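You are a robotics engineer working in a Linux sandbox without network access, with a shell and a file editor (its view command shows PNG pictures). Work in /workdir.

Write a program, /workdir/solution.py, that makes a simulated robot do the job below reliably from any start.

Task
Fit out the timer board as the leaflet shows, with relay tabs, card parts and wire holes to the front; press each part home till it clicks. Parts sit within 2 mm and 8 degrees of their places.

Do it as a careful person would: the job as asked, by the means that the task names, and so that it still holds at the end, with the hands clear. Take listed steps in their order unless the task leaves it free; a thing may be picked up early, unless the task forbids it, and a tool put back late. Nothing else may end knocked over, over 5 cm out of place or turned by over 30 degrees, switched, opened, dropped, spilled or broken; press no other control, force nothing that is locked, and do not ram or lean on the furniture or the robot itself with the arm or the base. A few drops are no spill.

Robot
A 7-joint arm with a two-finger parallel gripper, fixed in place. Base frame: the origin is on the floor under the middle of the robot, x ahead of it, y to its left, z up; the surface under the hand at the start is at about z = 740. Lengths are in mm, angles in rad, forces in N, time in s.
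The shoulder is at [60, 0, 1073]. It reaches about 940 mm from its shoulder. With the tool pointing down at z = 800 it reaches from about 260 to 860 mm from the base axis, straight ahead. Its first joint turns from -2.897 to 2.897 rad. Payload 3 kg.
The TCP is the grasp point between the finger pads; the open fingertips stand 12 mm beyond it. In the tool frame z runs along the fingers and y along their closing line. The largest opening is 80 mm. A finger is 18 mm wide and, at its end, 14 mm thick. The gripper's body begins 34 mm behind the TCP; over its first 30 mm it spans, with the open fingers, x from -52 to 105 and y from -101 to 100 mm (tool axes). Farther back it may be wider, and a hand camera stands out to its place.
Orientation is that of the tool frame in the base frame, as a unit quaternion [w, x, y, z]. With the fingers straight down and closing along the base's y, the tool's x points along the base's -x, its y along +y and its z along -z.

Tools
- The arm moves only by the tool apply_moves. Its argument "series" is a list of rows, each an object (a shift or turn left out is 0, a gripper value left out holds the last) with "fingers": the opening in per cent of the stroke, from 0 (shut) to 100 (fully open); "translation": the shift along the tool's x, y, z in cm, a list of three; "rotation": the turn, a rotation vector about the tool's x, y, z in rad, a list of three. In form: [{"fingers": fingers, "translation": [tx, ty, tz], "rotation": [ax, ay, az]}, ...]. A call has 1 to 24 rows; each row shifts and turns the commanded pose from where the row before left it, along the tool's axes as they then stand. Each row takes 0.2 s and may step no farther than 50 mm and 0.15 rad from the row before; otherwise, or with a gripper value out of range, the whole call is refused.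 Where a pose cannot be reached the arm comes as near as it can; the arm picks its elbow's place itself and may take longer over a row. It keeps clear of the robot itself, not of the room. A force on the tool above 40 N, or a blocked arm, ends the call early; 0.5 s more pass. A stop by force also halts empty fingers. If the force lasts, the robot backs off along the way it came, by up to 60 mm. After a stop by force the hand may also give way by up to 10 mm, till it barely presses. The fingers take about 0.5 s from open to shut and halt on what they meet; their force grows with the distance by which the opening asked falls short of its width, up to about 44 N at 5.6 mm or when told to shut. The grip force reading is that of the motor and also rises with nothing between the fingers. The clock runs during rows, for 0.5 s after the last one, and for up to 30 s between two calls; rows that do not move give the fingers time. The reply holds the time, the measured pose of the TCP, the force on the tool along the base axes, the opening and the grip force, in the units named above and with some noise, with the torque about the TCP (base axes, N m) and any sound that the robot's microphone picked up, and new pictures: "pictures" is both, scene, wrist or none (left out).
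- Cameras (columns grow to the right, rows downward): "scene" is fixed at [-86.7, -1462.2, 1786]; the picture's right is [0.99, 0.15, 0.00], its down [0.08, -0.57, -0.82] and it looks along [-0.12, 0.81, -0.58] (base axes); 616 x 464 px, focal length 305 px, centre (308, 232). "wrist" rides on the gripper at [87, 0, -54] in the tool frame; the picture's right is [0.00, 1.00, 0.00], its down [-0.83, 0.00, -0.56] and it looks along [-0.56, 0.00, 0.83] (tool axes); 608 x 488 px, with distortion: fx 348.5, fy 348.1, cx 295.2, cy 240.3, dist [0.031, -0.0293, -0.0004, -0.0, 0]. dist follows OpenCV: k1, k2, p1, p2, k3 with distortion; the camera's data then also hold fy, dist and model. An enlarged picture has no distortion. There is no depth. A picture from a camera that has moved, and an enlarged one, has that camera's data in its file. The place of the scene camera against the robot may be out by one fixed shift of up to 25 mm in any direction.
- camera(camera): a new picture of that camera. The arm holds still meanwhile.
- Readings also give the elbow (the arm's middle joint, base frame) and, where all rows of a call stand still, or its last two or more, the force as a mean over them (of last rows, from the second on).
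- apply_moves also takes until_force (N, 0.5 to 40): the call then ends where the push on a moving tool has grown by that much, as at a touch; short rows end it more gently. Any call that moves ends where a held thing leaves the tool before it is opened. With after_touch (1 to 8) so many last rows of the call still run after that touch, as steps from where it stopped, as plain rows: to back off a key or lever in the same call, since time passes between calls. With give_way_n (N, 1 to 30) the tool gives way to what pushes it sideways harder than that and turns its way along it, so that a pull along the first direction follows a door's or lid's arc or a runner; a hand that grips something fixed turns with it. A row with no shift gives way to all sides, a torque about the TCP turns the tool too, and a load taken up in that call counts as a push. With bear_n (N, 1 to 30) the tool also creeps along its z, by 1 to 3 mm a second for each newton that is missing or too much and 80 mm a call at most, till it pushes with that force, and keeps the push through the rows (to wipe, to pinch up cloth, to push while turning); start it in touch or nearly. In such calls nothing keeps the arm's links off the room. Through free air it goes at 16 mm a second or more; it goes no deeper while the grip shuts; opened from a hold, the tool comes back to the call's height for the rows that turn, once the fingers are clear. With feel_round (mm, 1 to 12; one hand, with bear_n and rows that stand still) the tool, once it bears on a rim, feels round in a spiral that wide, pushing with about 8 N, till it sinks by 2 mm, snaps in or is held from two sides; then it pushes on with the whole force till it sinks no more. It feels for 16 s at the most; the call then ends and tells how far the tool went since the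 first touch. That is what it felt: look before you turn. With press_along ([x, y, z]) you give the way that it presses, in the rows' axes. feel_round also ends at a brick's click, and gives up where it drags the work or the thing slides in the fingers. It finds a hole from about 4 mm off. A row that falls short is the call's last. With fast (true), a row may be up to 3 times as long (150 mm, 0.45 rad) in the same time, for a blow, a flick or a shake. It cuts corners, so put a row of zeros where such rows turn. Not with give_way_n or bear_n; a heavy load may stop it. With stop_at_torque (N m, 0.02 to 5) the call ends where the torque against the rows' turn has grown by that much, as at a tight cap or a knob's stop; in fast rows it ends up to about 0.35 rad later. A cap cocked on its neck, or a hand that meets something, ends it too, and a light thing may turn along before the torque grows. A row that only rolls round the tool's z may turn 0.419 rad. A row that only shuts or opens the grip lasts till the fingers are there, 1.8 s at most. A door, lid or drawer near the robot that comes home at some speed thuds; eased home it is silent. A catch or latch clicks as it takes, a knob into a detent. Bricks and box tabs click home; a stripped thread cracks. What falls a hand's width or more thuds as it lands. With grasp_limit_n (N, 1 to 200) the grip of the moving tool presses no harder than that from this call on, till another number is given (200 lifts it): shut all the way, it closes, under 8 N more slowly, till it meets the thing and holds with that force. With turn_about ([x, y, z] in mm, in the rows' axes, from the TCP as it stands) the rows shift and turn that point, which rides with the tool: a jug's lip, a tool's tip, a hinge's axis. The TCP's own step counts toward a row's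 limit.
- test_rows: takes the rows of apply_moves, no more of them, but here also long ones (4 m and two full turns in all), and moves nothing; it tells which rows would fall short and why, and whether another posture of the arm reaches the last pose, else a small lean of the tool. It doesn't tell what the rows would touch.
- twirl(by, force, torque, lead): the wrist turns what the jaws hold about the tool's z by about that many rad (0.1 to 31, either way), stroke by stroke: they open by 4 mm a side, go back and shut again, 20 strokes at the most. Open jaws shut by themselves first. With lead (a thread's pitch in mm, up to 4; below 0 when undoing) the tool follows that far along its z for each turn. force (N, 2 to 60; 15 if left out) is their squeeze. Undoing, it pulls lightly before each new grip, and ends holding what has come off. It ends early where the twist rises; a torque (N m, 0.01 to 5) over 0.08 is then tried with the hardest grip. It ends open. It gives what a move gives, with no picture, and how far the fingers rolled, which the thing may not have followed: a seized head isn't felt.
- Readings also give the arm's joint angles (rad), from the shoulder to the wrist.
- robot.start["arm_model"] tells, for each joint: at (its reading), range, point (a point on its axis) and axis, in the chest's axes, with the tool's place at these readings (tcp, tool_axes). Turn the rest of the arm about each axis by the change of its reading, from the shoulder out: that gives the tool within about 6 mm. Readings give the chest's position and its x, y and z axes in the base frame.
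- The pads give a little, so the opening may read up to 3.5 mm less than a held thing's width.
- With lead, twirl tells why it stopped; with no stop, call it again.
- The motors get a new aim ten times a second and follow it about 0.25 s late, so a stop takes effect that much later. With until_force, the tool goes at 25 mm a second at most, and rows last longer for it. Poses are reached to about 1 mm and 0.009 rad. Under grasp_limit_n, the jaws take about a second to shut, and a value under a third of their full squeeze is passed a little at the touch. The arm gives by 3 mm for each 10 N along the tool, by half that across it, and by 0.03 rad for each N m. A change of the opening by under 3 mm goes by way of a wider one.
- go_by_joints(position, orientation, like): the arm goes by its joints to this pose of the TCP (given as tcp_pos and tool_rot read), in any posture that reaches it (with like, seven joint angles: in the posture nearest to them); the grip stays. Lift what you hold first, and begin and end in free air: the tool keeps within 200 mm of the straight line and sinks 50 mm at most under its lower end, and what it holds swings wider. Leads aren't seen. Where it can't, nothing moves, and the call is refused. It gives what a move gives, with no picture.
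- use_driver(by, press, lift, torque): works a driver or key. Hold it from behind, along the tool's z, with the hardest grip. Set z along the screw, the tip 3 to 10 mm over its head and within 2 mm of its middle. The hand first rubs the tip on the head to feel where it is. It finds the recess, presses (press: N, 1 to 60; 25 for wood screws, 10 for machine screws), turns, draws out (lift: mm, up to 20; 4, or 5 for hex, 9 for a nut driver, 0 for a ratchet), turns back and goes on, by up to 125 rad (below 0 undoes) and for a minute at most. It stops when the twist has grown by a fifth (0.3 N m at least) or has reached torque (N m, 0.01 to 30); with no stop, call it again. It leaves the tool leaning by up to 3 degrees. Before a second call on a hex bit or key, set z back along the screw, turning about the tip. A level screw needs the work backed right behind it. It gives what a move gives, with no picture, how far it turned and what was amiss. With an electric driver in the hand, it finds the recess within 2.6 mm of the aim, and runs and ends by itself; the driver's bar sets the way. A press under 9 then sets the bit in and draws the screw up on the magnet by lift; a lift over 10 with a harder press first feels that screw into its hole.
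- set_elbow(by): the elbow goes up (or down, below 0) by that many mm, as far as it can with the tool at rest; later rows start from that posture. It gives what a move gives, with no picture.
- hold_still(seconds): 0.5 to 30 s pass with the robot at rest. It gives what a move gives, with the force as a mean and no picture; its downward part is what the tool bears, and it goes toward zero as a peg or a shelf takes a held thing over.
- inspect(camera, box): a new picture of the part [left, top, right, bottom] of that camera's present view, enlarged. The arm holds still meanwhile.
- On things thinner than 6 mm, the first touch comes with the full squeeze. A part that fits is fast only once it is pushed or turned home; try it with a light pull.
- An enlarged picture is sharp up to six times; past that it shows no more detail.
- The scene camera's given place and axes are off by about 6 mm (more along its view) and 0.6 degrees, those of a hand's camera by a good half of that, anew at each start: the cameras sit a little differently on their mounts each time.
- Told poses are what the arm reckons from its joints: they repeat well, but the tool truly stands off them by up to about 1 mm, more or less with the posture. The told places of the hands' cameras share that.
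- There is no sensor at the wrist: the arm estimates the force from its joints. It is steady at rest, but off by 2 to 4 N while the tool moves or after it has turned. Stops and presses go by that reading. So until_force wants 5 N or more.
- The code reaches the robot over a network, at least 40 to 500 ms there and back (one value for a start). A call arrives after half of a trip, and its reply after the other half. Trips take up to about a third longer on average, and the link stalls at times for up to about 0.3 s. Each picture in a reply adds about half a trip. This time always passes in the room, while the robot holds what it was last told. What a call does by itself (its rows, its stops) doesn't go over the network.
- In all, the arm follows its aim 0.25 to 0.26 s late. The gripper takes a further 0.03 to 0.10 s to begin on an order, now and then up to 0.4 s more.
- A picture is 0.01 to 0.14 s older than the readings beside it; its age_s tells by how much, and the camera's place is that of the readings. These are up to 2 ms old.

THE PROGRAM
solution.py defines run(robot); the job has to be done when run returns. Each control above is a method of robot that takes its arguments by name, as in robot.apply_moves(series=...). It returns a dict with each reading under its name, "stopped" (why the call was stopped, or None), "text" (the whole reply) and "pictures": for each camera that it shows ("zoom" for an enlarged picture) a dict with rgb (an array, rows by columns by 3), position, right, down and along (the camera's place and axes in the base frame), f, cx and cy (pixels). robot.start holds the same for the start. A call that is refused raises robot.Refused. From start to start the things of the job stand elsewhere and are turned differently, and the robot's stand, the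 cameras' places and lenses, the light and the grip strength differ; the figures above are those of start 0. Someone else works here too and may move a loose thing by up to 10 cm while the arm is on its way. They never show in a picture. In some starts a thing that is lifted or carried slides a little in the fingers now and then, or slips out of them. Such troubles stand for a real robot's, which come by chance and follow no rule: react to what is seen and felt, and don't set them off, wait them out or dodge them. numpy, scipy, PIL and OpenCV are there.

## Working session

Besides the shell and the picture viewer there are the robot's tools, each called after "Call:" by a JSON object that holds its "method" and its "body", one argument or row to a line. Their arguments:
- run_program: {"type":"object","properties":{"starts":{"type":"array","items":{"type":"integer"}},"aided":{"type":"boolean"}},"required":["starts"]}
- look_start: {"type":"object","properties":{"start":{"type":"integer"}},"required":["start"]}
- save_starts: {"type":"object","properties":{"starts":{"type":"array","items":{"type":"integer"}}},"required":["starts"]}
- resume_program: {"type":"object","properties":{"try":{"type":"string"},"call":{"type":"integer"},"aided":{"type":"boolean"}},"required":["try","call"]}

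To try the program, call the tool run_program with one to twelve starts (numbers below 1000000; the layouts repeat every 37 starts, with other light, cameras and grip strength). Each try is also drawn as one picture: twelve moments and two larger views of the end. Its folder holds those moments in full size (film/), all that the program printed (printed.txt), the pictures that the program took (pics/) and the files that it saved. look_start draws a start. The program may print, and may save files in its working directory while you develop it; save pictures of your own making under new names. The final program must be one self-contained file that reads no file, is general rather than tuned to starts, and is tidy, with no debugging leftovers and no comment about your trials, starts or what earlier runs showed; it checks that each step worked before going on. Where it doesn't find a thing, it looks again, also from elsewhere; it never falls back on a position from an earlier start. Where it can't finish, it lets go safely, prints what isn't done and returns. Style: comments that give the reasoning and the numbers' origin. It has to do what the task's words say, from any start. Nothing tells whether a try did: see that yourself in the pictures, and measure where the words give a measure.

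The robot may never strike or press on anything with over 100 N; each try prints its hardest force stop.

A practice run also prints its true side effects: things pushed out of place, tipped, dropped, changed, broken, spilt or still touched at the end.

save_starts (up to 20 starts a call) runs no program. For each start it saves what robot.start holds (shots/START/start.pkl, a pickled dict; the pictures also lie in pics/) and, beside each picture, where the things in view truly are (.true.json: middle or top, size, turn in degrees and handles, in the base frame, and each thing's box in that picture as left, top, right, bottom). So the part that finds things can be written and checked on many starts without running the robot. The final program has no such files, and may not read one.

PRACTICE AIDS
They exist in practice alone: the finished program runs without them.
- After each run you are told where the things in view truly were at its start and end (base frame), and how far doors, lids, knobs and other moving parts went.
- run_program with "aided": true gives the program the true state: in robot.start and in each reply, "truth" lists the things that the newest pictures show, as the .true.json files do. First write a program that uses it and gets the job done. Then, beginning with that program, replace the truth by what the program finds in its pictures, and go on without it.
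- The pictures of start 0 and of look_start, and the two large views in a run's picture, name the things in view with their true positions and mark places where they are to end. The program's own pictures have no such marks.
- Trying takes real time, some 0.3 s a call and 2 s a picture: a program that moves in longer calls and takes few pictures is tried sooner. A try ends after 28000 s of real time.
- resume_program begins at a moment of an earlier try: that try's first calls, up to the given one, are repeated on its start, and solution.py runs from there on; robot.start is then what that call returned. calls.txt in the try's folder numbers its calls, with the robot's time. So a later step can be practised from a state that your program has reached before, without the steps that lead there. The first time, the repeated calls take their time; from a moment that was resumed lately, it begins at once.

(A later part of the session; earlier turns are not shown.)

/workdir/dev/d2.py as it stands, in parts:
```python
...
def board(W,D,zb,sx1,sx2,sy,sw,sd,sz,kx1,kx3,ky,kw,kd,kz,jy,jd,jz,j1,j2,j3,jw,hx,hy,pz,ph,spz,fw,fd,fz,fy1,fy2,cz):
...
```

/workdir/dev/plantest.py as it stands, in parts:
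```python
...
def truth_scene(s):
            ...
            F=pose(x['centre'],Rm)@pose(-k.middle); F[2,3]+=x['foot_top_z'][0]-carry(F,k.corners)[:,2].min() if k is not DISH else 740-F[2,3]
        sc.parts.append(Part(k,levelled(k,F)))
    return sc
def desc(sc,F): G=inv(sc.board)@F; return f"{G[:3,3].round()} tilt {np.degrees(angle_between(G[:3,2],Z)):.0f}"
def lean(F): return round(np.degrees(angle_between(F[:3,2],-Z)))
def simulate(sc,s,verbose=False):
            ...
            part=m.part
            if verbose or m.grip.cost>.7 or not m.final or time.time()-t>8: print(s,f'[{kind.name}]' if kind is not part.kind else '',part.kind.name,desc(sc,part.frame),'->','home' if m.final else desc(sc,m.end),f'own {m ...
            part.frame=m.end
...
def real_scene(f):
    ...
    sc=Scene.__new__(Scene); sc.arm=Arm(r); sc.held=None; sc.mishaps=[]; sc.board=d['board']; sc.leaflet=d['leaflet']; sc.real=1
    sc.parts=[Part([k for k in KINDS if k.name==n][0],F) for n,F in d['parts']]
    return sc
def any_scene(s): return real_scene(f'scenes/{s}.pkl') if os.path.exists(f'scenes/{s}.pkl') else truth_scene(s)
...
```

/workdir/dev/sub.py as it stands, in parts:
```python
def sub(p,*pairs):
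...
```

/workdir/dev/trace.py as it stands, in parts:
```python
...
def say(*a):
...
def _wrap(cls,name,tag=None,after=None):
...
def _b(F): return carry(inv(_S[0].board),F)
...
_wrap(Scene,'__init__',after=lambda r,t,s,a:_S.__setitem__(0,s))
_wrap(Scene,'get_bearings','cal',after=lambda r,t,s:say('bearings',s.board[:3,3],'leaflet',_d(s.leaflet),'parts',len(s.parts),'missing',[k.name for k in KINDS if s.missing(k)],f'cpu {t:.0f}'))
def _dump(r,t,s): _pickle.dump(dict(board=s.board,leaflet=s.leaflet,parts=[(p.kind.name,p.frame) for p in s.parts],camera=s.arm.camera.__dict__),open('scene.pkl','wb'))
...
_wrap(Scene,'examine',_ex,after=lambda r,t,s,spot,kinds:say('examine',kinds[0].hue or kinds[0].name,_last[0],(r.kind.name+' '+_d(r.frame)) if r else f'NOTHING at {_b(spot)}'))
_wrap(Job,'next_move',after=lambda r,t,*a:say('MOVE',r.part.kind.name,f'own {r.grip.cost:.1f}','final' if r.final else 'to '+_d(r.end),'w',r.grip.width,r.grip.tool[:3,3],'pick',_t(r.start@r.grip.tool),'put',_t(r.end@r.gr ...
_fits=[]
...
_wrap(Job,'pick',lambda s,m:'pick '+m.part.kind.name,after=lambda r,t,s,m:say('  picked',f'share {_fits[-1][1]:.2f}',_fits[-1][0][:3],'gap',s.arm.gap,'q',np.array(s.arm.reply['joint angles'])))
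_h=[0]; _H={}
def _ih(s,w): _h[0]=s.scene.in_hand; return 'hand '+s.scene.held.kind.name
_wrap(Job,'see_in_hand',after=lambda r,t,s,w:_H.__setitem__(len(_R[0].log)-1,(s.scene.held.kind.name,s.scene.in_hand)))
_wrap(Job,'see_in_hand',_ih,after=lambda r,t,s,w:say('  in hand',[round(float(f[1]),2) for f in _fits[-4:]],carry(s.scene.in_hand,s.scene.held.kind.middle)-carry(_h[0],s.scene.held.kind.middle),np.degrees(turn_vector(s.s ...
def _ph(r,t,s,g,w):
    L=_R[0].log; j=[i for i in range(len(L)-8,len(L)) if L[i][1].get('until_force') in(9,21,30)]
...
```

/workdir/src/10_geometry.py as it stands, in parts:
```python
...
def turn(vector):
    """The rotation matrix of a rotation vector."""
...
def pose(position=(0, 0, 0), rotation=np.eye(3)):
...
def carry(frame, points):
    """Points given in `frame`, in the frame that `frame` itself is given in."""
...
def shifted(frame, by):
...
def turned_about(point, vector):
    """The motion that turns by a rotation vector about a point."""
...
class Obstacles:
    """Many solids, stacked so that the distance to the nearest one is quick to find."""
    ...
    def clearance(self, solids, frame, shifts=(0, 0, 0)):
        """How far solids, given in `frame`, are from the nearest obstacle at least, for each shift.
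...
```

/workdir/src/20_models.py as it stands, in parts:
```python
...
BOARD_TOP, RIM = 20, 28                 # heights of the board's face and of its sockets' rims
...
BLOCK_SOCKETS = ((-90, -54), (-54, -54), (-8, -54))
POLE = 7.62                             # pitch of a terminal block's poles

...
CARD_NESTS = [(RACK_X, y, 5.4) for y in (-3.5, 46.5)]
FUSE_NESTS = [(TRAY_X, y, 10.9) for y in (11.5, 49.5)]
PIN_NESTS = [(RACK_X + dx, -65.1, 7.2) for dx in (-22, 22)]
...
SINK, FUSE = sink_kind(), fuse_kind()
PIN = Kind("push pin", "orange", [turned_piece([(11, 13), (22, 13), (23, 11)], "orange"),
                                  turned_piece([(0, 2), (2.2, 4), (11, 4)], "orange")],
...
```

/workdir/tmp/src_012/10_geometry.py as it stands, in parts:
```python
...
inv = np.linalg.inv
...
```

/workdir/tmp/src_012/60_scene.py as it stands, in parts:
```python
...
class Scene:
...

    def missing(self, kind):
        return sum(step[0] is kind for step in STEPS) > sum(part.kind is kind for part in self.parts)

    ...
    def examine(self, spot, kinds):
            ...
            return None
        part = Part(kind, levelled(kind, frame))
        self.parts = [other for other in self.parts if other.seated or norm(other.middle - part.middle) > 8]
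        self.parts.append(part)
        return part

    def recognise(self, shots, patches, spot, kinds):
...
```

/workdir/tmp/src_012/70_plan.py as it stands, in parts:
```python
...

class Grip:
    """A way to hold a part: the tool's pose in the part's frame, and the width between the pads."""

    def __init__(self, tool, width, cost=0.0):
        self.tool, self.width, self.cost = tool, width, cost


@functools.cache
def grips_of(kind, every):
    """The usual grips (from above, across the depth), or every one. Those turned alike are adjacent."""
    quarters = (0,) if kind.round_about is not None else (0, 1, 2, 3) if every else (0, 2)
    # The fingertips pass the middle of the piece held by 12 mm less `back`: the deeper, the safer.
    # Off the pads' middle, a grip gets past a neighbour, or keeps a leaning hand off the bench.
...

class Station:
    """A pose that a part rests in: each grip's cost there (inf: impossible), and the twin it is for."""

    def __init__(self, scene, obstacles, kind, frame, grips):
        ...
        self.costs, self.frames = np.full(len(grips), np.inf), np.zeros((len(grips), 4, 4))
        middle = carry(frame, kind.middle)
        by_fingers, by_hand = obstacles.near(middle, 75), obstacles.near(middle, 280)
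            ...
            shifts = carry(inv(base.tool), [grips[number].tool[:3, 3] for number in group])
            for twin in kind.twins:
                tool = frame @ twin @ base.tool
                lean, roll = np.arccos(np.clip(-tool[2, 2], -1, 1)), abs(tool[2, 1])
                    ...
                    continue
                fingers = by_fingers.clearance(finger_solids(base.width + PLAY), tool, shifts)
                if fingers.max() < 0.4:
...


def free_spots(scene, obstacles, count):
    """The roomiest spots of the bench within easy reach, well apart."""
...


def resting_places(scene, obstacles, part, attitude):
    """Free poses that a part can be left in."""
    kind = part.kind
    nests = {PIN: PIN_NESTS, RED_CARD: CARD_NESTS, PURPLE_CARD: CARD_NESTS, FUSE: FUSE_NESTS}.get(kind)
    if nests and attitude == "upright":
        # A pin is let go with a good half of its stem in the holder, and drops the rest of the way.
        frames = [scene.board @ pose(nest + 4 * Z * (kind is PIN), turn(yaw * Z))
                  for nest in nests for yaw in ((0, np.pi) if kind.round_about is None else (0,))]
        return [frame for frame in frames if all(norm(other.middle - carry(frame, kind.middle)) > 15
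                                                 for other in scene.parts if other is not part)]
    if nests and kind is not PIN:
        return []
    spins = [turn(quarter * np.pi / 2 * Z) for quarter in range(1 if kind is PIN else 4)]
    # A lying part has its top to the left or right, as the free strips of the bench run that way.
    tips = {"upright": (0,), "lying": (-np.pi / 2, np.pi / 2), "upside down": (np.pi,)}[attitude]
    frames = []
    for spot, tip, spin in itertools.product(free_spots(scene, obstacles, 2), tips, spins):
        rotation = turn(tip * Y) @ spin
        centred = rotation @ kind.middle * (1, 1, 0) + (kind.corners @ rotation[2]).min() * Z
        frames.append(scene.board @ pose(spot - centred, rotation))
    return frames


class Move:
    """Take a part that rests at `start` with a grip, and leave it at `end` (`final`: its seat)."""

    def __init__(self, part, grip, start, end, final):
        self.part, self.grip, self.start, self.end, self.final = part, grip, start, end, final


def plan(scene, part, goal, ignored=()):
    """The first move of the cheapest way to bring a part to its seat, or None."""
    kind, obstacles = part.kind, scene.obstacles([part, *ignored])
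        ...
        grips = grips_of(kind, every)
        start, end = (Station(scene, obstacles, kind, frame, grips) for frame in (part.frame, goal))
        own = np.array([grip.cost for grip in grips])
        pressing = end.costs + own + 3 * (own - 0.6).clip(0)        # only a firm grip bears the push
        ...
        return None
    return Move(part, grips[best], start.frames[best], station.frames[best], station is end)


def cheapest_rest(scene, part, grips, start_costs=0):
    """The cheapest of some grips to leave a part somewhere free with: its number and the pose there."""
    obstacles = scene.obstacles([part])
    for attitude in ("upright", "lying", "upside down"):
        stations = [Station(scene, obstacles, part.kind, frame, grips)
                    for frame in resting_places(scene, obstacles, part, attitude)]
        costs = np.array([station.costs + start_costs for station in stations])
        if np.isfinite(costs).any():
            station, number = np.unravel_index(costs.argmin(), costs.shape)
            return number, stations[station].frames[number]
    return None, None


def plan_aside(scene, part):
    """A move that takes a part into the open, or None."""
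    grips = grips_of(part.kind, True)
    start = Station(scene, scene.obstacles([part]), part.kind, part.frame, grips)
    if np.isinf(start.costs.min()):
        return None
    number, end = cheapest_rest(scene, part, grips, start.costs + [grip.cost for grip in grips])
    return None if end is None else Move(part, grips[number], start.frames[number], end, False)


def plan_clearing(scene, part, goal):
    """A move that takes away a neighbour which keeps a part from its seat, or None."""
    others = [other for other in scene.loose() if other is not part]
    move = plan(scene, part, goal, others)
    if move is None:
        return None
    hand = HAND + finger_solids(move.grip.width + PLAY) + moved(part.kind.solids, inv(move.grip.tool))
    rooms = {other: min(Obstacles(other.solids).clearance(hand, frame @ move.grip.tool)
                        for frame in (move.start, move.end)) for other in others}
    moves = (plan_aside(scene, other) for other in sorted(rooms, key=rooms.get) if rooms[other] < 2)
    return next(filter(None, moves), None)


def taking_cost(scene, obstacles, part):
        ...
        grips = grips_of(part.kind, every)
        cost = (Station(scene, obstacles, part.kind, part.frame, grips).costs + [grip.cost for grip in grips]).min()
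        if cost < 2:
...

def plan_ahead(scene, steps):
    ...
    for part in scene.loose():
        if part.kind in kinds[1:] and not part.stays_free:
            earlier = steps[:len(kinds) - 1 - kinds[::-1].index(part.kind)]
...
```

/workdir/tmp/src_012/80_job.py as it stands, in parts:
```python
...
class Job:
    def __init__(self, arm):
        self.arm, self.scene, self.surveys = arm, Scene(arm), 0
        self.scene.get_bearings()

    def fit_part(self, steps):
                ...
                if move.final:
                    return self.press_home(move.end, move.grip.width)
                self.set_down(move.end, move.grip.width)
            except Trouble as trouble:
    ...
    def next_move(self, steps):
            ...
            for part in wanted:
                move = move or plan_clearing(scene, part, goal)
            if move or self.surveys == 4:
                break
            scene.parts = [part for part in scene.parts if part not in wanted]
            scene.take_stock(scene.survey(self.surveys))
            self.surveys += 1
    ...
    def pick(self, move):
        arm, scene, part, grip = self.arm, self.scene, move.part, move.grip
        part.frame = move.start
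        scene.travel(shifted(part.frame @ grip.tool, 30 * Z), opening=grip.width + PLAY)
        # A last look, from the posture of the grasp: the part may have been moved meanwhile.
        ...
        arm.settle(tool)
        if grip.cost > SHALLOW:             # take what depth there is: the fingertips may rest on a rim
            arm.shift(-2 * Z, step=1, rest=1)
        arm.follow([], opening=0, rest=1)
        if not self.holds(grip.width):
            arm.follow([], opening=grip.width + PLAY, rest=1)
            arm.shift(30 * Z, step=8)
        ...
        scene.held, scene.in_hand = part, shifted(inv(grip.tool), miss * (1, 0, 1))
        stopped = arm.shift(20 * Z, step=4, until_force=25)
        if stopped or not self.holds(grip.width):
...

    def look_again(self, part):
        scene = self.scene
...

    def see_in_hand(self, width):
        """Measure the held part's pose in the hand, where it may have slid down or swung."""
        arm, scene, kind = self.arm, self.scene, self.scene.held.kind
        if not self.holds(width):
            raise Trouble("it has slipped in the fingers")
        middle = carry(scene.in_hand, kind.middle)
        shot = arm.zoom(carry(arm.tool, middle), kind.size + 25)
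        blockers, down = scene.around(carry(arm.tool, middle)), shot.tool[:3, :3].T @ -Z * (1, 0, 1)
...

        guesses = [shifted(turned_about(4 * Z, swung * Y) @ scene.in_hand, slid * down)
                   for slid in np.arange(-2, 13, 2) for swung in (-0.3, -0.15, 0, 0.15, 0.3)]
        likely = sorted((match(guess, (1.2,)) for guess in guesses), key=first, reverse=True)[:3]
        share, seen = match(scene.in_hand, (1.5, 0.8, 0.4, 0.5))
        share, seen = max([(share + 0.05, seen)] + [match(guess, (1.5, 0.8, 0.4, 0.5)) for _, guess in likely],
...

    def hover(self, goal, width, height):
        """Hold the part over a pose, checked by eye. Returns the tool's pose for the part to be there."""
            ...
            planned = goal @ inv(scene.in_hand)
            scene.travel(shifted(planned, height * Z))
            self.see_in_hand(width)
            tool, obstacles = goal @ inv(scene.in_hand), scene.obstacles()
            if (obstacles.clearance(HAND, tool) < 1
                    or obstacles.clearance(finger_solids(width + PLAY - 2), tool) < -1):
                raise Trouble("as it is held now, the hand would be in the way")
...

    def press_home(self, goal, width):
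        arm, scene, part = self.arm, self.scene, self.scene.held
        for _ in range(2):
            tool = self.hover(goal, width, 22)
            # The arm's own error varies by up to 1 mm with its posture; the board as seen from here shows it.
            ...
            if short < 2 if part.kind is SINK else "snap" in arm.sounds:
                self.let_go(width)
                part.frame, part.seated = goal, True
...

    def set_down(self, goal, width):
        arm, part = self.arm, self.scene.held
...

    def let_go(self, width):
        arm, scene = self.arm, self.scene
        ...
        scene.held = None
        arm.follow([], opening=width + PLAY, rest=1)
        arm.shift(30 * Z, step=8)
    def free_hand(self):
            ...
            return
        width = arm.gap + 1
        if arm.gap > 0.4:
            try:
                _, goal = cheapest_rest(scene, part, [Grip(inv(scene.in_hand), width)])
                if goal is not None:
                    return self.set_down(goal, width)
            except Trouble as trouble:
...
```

View /tmp/m.jpg

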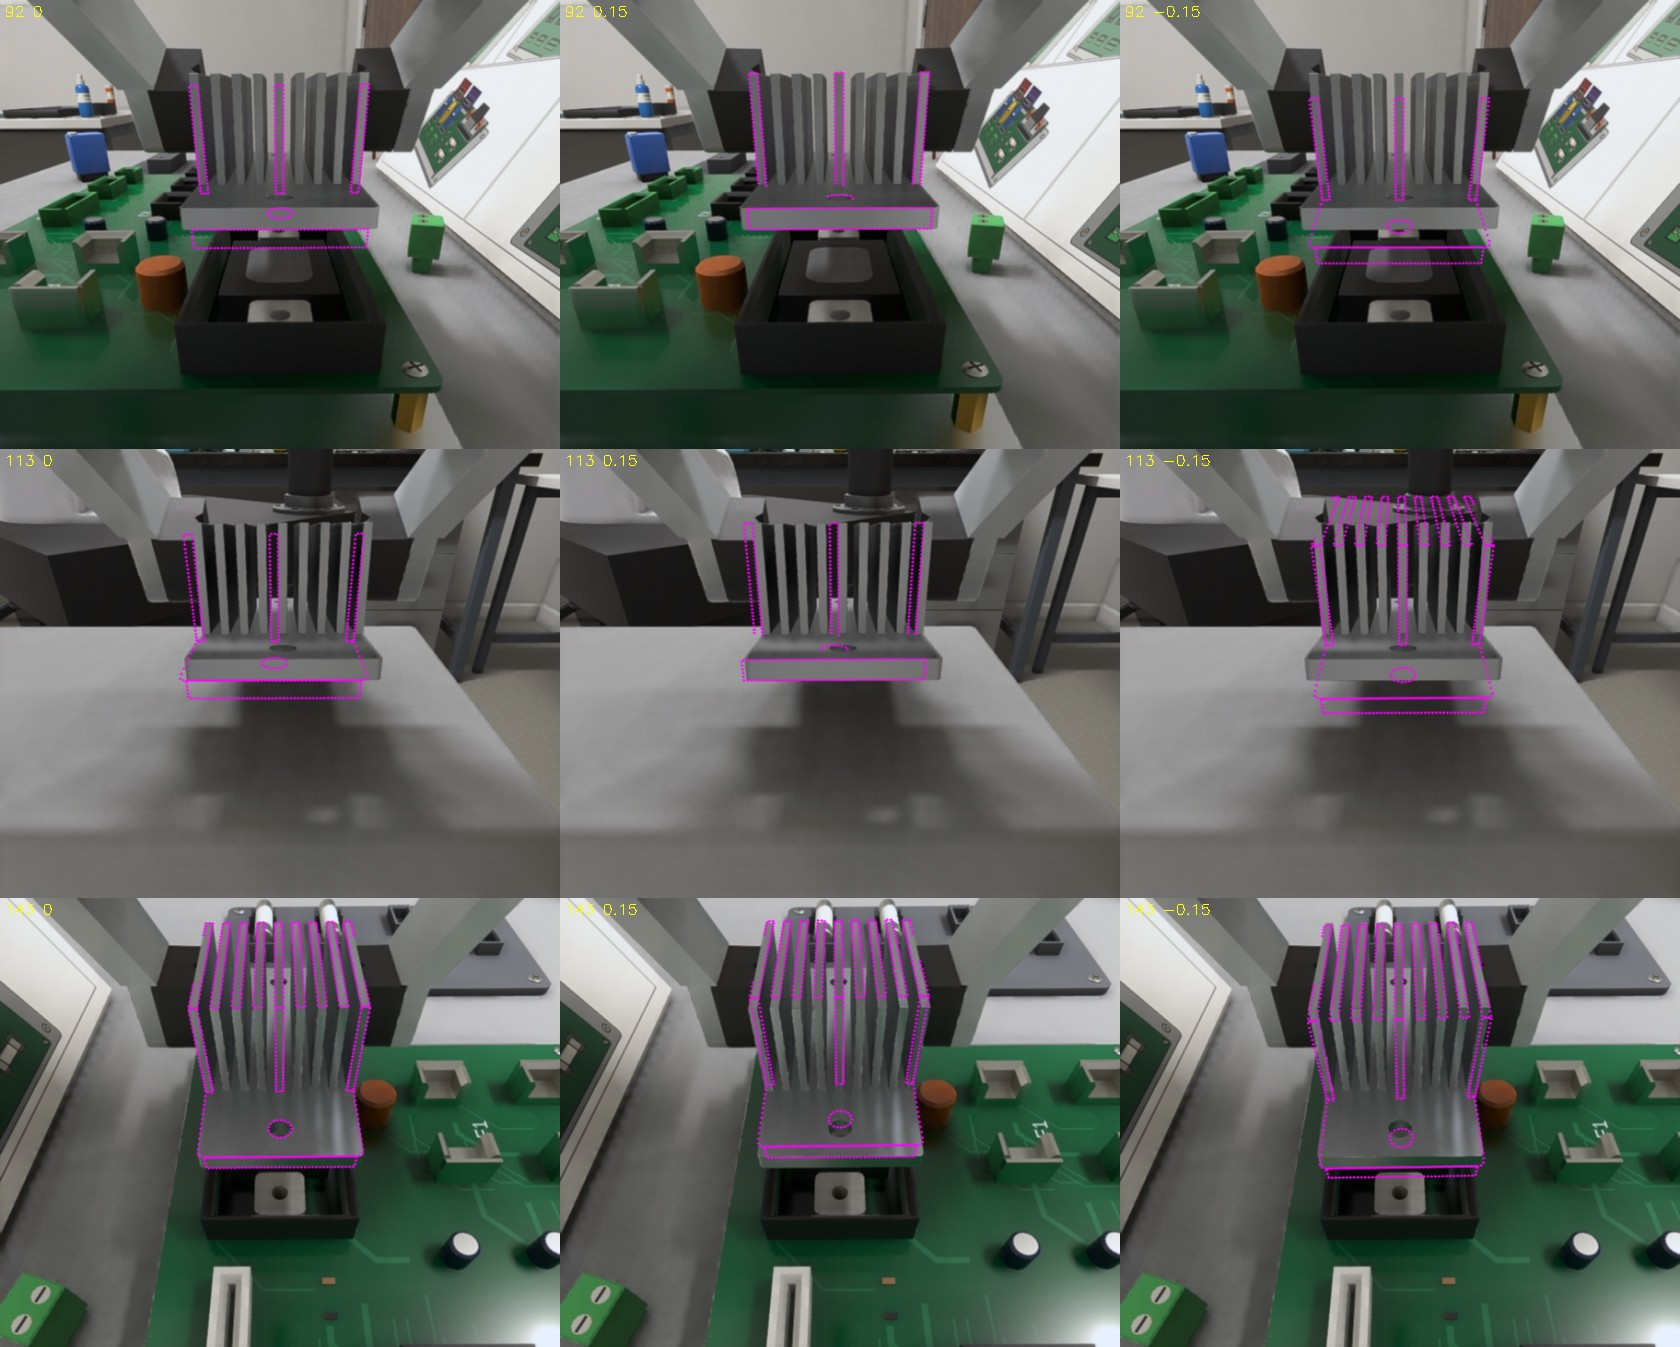

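```bash
cd /workdir && cat > /tmp/e.py <<'EOF'
exec(open('/workdir/dev/sub.py').read())
sub('60_scene.py',
("""    def missing(self, kind):""","""    def is_stuck(self, part):
        \"\"\"Whether a part is a pin with its stem through the board itself.\"\"\"
        x, y, z = carry(inv(self.board), part.frame[:3, 3])
        return part.kind is PIN and abs(x) < 117 and abs(y) < 77 and z < BOARD_TOP - 6 and part.frame[2, 2] > 0.9

    def missing(self, kind):"""),
("""        part = Part(kind, levelled(kind, frame))
""","""        part = Part(kind, levelled(kind, frame))
        if self.is_stuck(part):             # the board holds it upright, its head flat on it
            x, y, _ = carry(inv(self.board) @ frame, PIN.hold[3] * Z)
            part.frame = self.board @ pose((x, y, STUCK_FOOT))
"""))
sub('20_models.py',("POLE = 7.62 ","STUCK_FOOT = 8.5                        # height of a pin's tip when its stem is through the board\nPOLE = 7.62 "))
sub('70_plan.py',
(("class Grip:","@functools.cache"),'''class Grip:
    """A way to hold a part: the tool's pose in the part's frame, and the width between the pads.

    In a `rough` grip the pads meet no faces squarely, so the part may turn as they close.
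    """

    def __init__(self, tool, width, cost=0.0, rough=False):
        self.tool, self.width, self.cost, self.rough = tool, width, cost, rough
        self.opening = width + PLAY


'''),
(("class Station:","        middle = carry(frame, kind.middle)"),'''def rough_grips(part):
    """Pinches of a part as it lies, from any heading, with the pads upright."""
    centre, itself = carry(part.frame, part.kind.hold[3] * Z), Obstacles(part.solids)
    corners, grips = carry(part.frame, part.kind.corners) - centre, []
    for heading, pitch in itertools.product(np.radians(range(0, 360, 15)), np.radians(range(-50, 51, 10))):
        rotation = tool_rotation(heading, pitch)
        across = corners @ rotation[:, 1]
        width, skew = min(round(np.ptp(across)), OPEN - PLAY), np.arccos(abs(rotation[:, 1] @ part.frame[:3, :3]).max() - 1e-9)
        for back in (6, 9):
            tool = pose(centre + rotation @ (0, (across.max() + across.min()) / 2, -back), rotation)
            if itself.clearance(HAND + finger_solids(width + PLAY), tool) > 1:
                grips.append(Grip(inv(part.frame) @ tool, width, 2 * skew + 0.1 * (back - 6), rough=True))
    return grips


class Station:
    """A pose that a part rests in: each grip's cost there (inf: impossible), and the twin it is for.

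    Where the part can't be lifted at once, `routes` tells for a grip which way it is slid first.
    """

    def __init__(self, scene, obstacles, kind, frame, grips, twins=None):
        arm = scene.arm
        self.costs, self.frames = np.full(len(grips), np.inf), np.zeros((len(grips), 4, 4))
        self.routes = {}
'''),
("            for twin in kind.twins:\n                tool = frame @ twin @ base.tool","            for twin in kind.twins if twins is None else twins:\n                tool = frame @ twin @ base.tool"),
("fingers = by_fingers.clearance(finger_solids(base.width + PLAY), tool, shifts)","fingers = by_fingers.clearance(finger_solids(base.opening), tool, shifts)"),
("def free_spots(scene, obstacles, count):",'''def route_off_board(obstacles, board, pin, tool):
    """The roomiest short way to slide a pin past the board's edge, held by an upright tool.

    `pin` and `tool` are in the board's frame. Returns the effort (mm) and the shifts on the way.
    """
    xs, ys = pin[0] + np.arange(-250, 251), pin[1] + np.arange(-170, 171)
    xs, ys = xs[abs(xs) < 130], ys[abs(ys) < 90]            # ends where the head is well past the edge
    boxes = np.array([(corners.min(0), corners.max(0)) for corners in
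                      (carry(inv(board), solid.corners) for solid in obstacles.solids)])

    def room(offset, half, above):
        """Round a rectangle that rides with the pin, to all that stands higher than a level."""
        low, high = boxes[boxes[:, 1, 2] > above, :, :2].transpose(1, 2, 0)
        dx, dy = (np.maximum(low[k] - at[:, None] - offset[k], at[:, None] + offset[k] - high[k]) - half[k]
                  for k, at in enumerate((xs, ys)))
        return np.hypot(dx.clip(0), dy.clip(0)[:, None]).min(2).ravel()

    shifts = np.stack(np.broadcast_arrays(xs - pin[0], ys[:, None] - pin[1], 0), -1).reshape(-1, 3)
    away = norm(shifts, axis=1)
    head = room((0, 0), (0, 0), BOARD_TOP + 0.5) - 6.5 + (2 - 0.3 * away).clip(0)       # it may start in touch
    pads = room(tool[:2, 3] - pin[:2], abs(tool[:2, :2]) @ (9, 21.2), tool[2, 3] - 12.4)
    free = np.minimum(head, pads)
    effort = np.where(free > 0.3, 1 + 6 / (free + 0.5) ** 2, np.inf)
    steps = {1: 1, len(xs): 1, len(xs) - 1: 2 ** 0.5, len(xs) + 1: 2 ** 0.5}
    graph = sparse.diags([length * (effort[k:] + effort[:-k]) / 2 for k, length in steps.items()], list(steps))
    efforts, before = dijkstra(graph, directed=False, indices=away.argmin(), return_predecessors=True)
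    rim = np.flatnonzero(np.pad(np.zeros((len(ys) - 2, len(xs) - 2)), 1, constant_values=1))
    cells = [rim[efforts[rim].argmin()]]
    while before[cells[-1]] >= 0:
        cells.append(before[cells[-1]])
    return efforts[cells[0]], shifts[cells[::-1]]


def sliding_station(scene, obstacles, pin, grips):
    """The station of a stuck pin. A pull of 28 N doesn't lift it, but it slides along the board.

    The lanes between the sockets run along the board's axes, so the fingers are held along those.
    """
    station, ways = Station(scene, obstacles, PIN, pin.frame, grips, twins=[]), []
    upright = [number for number, grip in enumerate(grips) if grip.tool[2, 2] < -0.999]
    spot = carry(inv(scene.board), pin.frame[:3, 3])
    for quarter in range(4):
        frame = scene.board @ pose(spot, turn(quarter * np.pi / 2 * Z))
        costs = Station(scene, obstacles, PIN, frame, [grips[number] for number in upright], [np.eye(4)]).costs
        ways += [(cost + grips[number].cost, number, frame) for cost, number in zip(costs, upright) if cost < np.inf]
    best = np.inf
    for cost, number, frame in sorted(ways, key=first):
        if cost + 0.7 > best:
            break
        grip, tool = grips[number], frame @ grips[number].tool
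        effort, shifts = route_off_board(obstacles, scene.board, spot, inv(scene.board) @ tool)
        shifts = shifts @ scene.board[:3, :3].T
        if (cost + effort / 100 < best and scene.arm.posture(shifted(tool, shifts[-1])) is not None
                and obstacles.clearance(HAND + finger_solids(grip.width), tool, shifts @ tool[:3, :3]).min() > 0):
            best = cost + effort / 100
            station.costs[number], station.frames[number] = best - grip.cost, frame
            station.routes[number] = tool[:3, 3] + shifts
    return station


def taking_station(scene, obstacles, part, grips):
    if scene.is_stuck(part):
        return sliding_station(scene, obstacles, part, grips)
    return Station(scene, obstacles, part.kind, part.frame, grips)


def free_spots(scene, obstacles, count):'''),
(("def resting_places(","class Move:"),'''def resting_places(scene, obstacles, part, attitude):
    """Free poses that a part can be left in."""
    kind, yaws = part.kind, [turn(quarter * np.pi / 2 * Z) for quarter in range(4)]
    nests = {PIN: PIN_NESTS, RED_CARD: CARD_NESTS, PURPLE_CARD: CARD_NESTS, FUSE: FUSE_NESTS}.get(kind)
    if attitude == "as it is":
        rotations = [yaw @ (inv(scene.board) @ part.frame)[:3, :3] for yaw in yaws]
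    elif nests and attitude == "upright":
        # A pin is let go with a good half of its stem in the holder, and drops the rest of the way.
        frames = [scene.board @ pose(nest + 4 * Z * (kind is PIN), yaw)
                  for nest in nests for yaw in (yaws[::2] if kind.round_about is None else yaws[:1])]
        return [frame for frame in frames if all(norm(other.middle - carry(frame, kind.middle)) > 15
                                                 for other in scene.parts if other is not part)]
    elif nests and kind is not PIN:
        return []
    else:
        # A lying part has its top to the left or right, as the free strips of the bench run that way.
        tips = {"upright": (0,), "lying": (-np.pi / 2, np.pi / 2), "upside down": (np.pi,)}[attitude]
        rotations = [turn(tip * Y) @ yaw for tip in tips for yaw in (yaws[:1] if kind is PIN else yaws)]
    return [scene.board @ pose(spot - rotation @ kind.middle * (1, 1, 0) - (kind.corners @ rotation[2]).min() * Z,
                               rotation) for spot in free_spots(scene, obstacles, 2) for rotation in rotations]


'''),
(("class Move:","def plan(scene"),'''class Move:
    """Take a part from a station with one of the grips, and leave it at `end` (`final`: its seat)."""

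    def __init__(self, part, grips, number, station, end, final=False):
        self.part, self.grip, self.end, self.final = part, grips[number], end, final
        self.start, self.route = station.frames[number], station.routes.get(number)


'''),
("        start, end = (Station(scene, obstacles, kind, frame, grips) for frame in (part.frame, goal))\n",
 "        start, end = taking_station(scene, obstacles, part, grips), Station(scene, obstacles, kind, goal, grips)\n"),
("return Move(part, grips[best], start.frames[best], station.frames[best], station is end)","return Move(part, grips, best, start, station.frames[best], station is end)"),
(("def cheapest_rest(","def plan_clearing("),'''def cheapest_rest(scene, part, grips, start_costs=0):
    """The cheapest of some grips to leave a part somewhere free with: its number and the pose there."""
    obstacles, rough = scene.obstacles([part]), grips[0].rough
    for attitude in ("as it is",) if rough else ("upright", "lying", "upside down"):
        stations = [Station(scene, obstacles, part.kind, frame, grips, [np.eye(4)] if rough else None)
                    for frame in resting_places(scene, obstacles, part, attitude)]
        costs = np.array([station.costs + start_costs for station in stations])
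        if np.isfinite(costs).any():
            station, number = np.unravel_index(costs.argmin(), costs.shape)
            return number, stations[station].frames[number]
    return None, None


def plan_aside(scene, part, rough=False):
    """A move that takes a part into the open, or None."""
    obstacles = scene.obstacles([part])
    if rough and not scene.is_stuck(part):
        grips = rough_grips(part)
        start = Station(scene, obstacles, part.kind, part.frame, grips, [np.eye(4)])
    else:
        grips = grips_of(part.kind, True)
        start = taking_station(scene, obstacles, part, grips)
    if np.isinf(start.costs.min()):
        return None
    number, end = cheapest_rest(scene, part, grips, start.costs + [grip.cost for grip in grips])
    return None if end is None else Move(part, grips, number, start, end)


'''),
("hand = HAND + finger_solids(move.grip.width + PLAY) +","hand = HAND + finger_solids(move.grip.opening) +"),
("    moves = (plan_aside(scene, other) for other in sorted(rooms, key=rooms.get) if rooms[other] < 2)\n",
 "    moves = (plan_aside(scene, other, rough) for rough in (False, True)\n             for other in sorted(rooms, key=rooms.get) if rooms[other] < 2)\n"),
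("(Station(scene, obstacles, part.kind, part.frame, grips).costs + [grip.cost for grip in grips]).min()","(taking_station(scene, obstacles, part, grips).costs + [grip.cost for grip in grips]).min()"),
("        if part.kind in kinds[1:] and not part.stays_free:","        if part.kind in kinds[1:] and not part.stays_free and not scene.is_stuck(part):"),
)
sub('80_job.py',
("        self.arm, self.scene, self.surveys = arm, Scene(arm), 0\n","        self.arm, self.scene, self.surveys, self.grip = arm, Scene(arm), 0, None\n"),
("self.press_home(move.end, move.grip.width)","self.press_home(move.end)"),
("self.set_down(move.end, move.grip.width)","self.set_down(move.end)"),
("""                move = move or plan_clearing(scene, part, goal)
""","""                move = move or plan_clearing(scene, part, goal)
            for part in wanted:             # only where no square grip gets at it
                if move is None and taking_cost(scene, scene.obstacles([part]), part) == np.inf:
                    move = plan_aside(scene, part, rough=True)
"""),
("""        part.frame = move.start
        scene.travel(shifted(part.frame @ grip.tool, 30 * Z), opening=grip.width + PLAY)""","""        part.frame, self.grip = move.start, grip
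        scene.travel(shifted(part.frame @ grip.tool, 30 * Z), opening=grip.opening)"""),
("""        if grip.cost > SHALLOW:   ""","""        if grip.cost > SHALLOW and not grip.rough and move.route is None:   """),
("""        if not self.holds(grip.width):
            arm.follow([], opening=grip.width + PLAY, rest=1)""","""        if not self.holds():
            arm.follow([], opening=grip.opening, rest=1)"""),
(("        stopped = arm.shift(20 * Z, step=4, until_force=25)","    def look_again"),'''        free = move.route is None or self.slide(move.route)
        if not free or arm.shift(20 * Z, step=4, until_force=25) or not self.holds():
            self.let_go()
            self.look_again(part)
            raise Trouble("it didn't come up with the hand")

    def slide(self, route):
        """Draw the held pin along a route. Returns whether it got to the end.

        It takes up to 17 N to slide, and the arm yields 0.35 mm to each N. So each step aims that
        far ahead of where the hand is, and 3 mm more, in the direction that the route goes on.
        """
        arm, reached = self.arm, [-9] * 4
        while self.holds():
            here = arm.tool[:3, 3]
            reached.append(norm(route - here, axis=1).argmin())
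            if reached[-1] > len(route) - 4 or reached[-1] < reached[-5] + 2:
                break
            way, lag = (route[min(reached[-1] + 4, len(route) - 1)] - here) * (1, 1, 0), (arm.aim[:3, 3] - here) * (1, 1, 0)
            if arm.follow([shifted(arm.aim, way / norm(way) * min(norm(lag) + 3, 10) - lag)]):
                break
        arm.shift((arm.tool - arm.aim)[:3, 3] * (1, 1, 0))
        return reached[-1] > len(route) - 4

    def holds(self):
        """The pads give, so the opening reads 0.7 to 1.8 mm less than the width held."""
        width = self.grip.width
        return (0.4 if self.grip.rough else max(width - 2.8, 0.4)) < self.arm.gap < width + 0.5 + 3 * self.grip.rough

'''),
("    def see_in_hand(self, width):","    def see_in_hand(self):"),
("""        if not self.holds(width):
            raise Trouble("it has slipped in the fingers")
        middle = carry(scene.in_hand, kind.middle)
""","""        if not self.holds():
            raise Trouble("it has slipped in the fingers")
        middle = carry(scene.in_hand, kind.middle)
        centred = shifted(scene.in_hand, -carry(scene.in_hand, kind.hold[3] * Z) * Y)
"""),
(("        guesses = [shifted(turned_about(4 * Z, swung * Y)","        likely = sorted("),"""        guesses = [shifted(turned_about(4 * Z, swung * Y) @ centred, slid * down)
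                   for slid in np.arange(-2, 13, 2) for swung in (-0.3, -0.15, 0, 0.15, 0.3)]
        guesses += [shifted(centred, aside * X) for aside in (-6, -4, -2, 2, 4, 6)]
"""),
("share, seen = match(scene.in_hand, (1.5, 0.8, 0.4, 0.5))","share, seen = match(centred, (1.5, 0.8, 0.4, 0.5))"),
("    def hover(self, goal, width, height):","    def hover(self, goal):"),
("""            scene.travel(shifted(planned, height * Z))
            self.see_in_hand(width)
""","""            scene.travel(shifted(planned, 22 * Z))
            if not self.grip.rough:
                self.see_in_hand()
"""),
("finger_solids(width + PLAY - 2)","finger_solids(self.grip.opening - 2)"),
("def press_home(self, goal, width):","def press_home(self, goal):"),
("self.hover(goal, width, 22)","self.hover(goal)"),
("self.let_go(width)","self.let_go()"),
("def set_down(self, goal, width):","def set_down(self, goal):"),
("def let_go(self, width):","def let_go(self):"),
("arm.follow([], opening=width + PLAY, rest=1)","arm.follow([], opening=self.grip.opening, rest=1)"),
("        width = arm.gap + 1\n","        self.grip = Grip(inv(scene.in_hand), arm.gap + 1, rough=self.grip.rough)\n"),
("cheapest_rest(scene, part, [Grip(inv(scene.in_hand), width)])","cheapest_rest(scene, part, [self.grip])"),
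("self.set_down(goal, width)","self.set_down(goal)"),
)
s=open('/workdir/dev/trace.py').read()
s=s.replace("def _ih(s,w):","def _ih(s):").replace("after=lambda r,t,s,w:","after=lambda r,t,s:").replace("def _ph(r,t,s,g,w):","def _ph(r,t,s,g):")
s=s.replace("f'own {r.grip.cost:.1f}',","f'own {r.grip.cost:.1f}'+' ROUGH'*r.grip.rough+(f' SLIDE to {_b(r.route[-1])}' if r.route is not None else ''),")
s=s.replace("_h=[0]; _H={}","_wrap(Job,'slide',after=lambda r,t,s,q:say('  slid',r,_b(s.arm.tool[:3,3])))\n_h=[0]; _H={}")
open('/workdir/dev/trace.py','w').write(s)
s=open('/workdir/dev/plantest.py').read()
s=s.replace("f'own {m.grip.cost:.1f} leans'","'ROUGH'*m.grip.rough+(f'SLIDE {len(m.route)} {carry(inv(sc.board),m.route[-1]).round()}' if m.route is not None else ''),f'own {m.grip.cost:.1f} leans'").replace("if verbose or m.grip.cost>.7","if verbose or m.route is not None or m.grip.cost>.7")
s=s.replace("        sc.parts.append(Part(k,levelled(k,F)))\n    return sc","        sc.parts.append(Part(k,levelled(k,F)))\n    return snap(sc)").replace("for n,F in d['parts']]\n    return sc","for n,F in d['parts']]\n    return snap(sc)")
s=s.replace("def desc(","def snap(sc):\n    for p in sc.parts:\n        if sc.is_stuck(p): x,y,_=carry(inv(sc.board)@p.frame,17*Z); p.frame=sc.board@pose((x,y,STUCK_FOOT))\n    return sc\ndef desc(")
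open('/workdir/dev/plantest.py','w').write(s)
EOF
python3 /tmp/e.py && ./build && nproc && (for g in "1 4 5" "6 8 15" "17 21 25" "33 18"; do T=550 ./py dev/plantest.py $g > /tmp/p_${g// /_}.txt 2>&1 & done; wait; cat /tmp/p_*.txt; rm /tmp/p_*.txt)
```

```text
2
17  push pin [-45.  47.   8.] tilt 0 -> [-257.  -65.   11.] tilt 0 SLIDE 89 [-129.   31.   34.] own 1.8 leans 0 0 [-7.5  0.  25. ] 10s
17  fuse [233.  11.  11.] tilt 1 -> home  own 0.8 leans 31 30 [ 3.1  0.  15.5] 3s
17  fuse [233.  49.  10.] tilt 1 -> home  own 0.8 leans 31 30 [-3.1  0.  -5.2] 3s
17 total 30
21  push pin [ 60. -32.   8.] tilt 0 -> home SLIDE 71 [130. -32.  34.] own 0.1 leans 0 0 [ 0.  0. 25.] 1s
21  fuse [233.  13.  11.] tilt 1 -> home  own 0.8 leans 31 30 [ 3.1  0.  15.5] 4s
21 total 14
25  push pin [-21. -25.   8.] tilt 0 -> home SLIDE 110 [-130.  -31.   34.] own 0.1 leans 0 0 [ 0.  0. 25.] 1s
25 total 5
1  push pin [35. 15.  8.] tilt 0 -> home SLIDE 96 [130.   6.  35.] own 1.1 leans 0 0 [-5.   0.  26.5] 9s
1 total 14
4  push pin [77. 10.  8.] tilt 0 -> home SLIDE 54 [130.   6.  35.] own 0.4 leans 0 0 [ 0.   0.  26.5] 0s
4 total 8
5  heat sink [  87. -121.    0.] tilt 0 -> home  own 0.0 leans 0 0 [ 0.  0. 20.] 9s
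5  push pin [-51. -32.   8.] tilt 0 -> home SLIDE 79 [-129.  -31.   35.] own 0.4 leans 0 0 [ 0.   0.  26.5] 7s
5  long terminal block [267. 134.   0.] tilt 2 -> [-350. -150.   -0.] tilt 2 ROUGH own 1.5 leans 30 30 [ 2.  -2.  20.8] 11s
5 total 64
33  push pin [ 37. -13.   8.] tilt 0 -> home SLIDE 77 [ 32. -89.  34.] own 0.2 leans 0 0 [ 1.2  0.  25. ] 10s
33 total 18
18  push pin [-184.  -30.   12.] tilt 90 -> [-339. -150.    7.] tilt 90 ROUGH own 0.3 leans 10 10 [ 8.8 -1.6 11.5] 11s
18  push pin [-339. -150.    7.] tilt 90 -> [-257.  -65.   11.] tilt 0  own 1.3 leans 50 40 [-9.6  0.  24.6] 10s
18 total 29
6 [heat sink] long terminal block [-91.  87.   1.] tilt 4 -> [-350. -150.   -0.] tilt 0  own 0.9 leans 6 10 [-0.  -3.5 24.2] 13s
6  heat sink [  65. -148.    0.] tilt 0 -> home  own 0.0 leans 0 0 [ 0.  0. 20.] 10s
6  push pin [-105.   43.    8.] tilt 0 -> home SLIDE 26 [-130.   33.   35.] own 1.1 leans 0 0 [ 5.   0.  26.5] 2s
6 total 28
8  push pin [-53. -33.   8.] tilt 0 -> home SLIDE 77 [-129.  -32.   35.] own 0.4 leans 0 0 [ 0.   0.  26.5] 0s
8 total 16
15 push pin ['[-9. -6.  8.] tilt 0'] FAIL 11
15 total 19
```

```bash
cd /workdir && cat > build <<'EOF'
#!/bin/bash
cd /workdir
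if [ "$1" = final ]; then cat src/*.py > solution.py; else cat src/*.py dev/rec.py dev/trace.py > solution.py; [ -n "$1" ] && echo "$1" >> solution.py; fi
python3 -m py_compile solution.py
EOF
./build "STEPS_ALL=list(STEPS)
_fp2=Job.fit_part
Job.fit_part=lambda s,steps: _fp2(s,steps) if len(steps)>10 else None"
```

```text
(no output)
```

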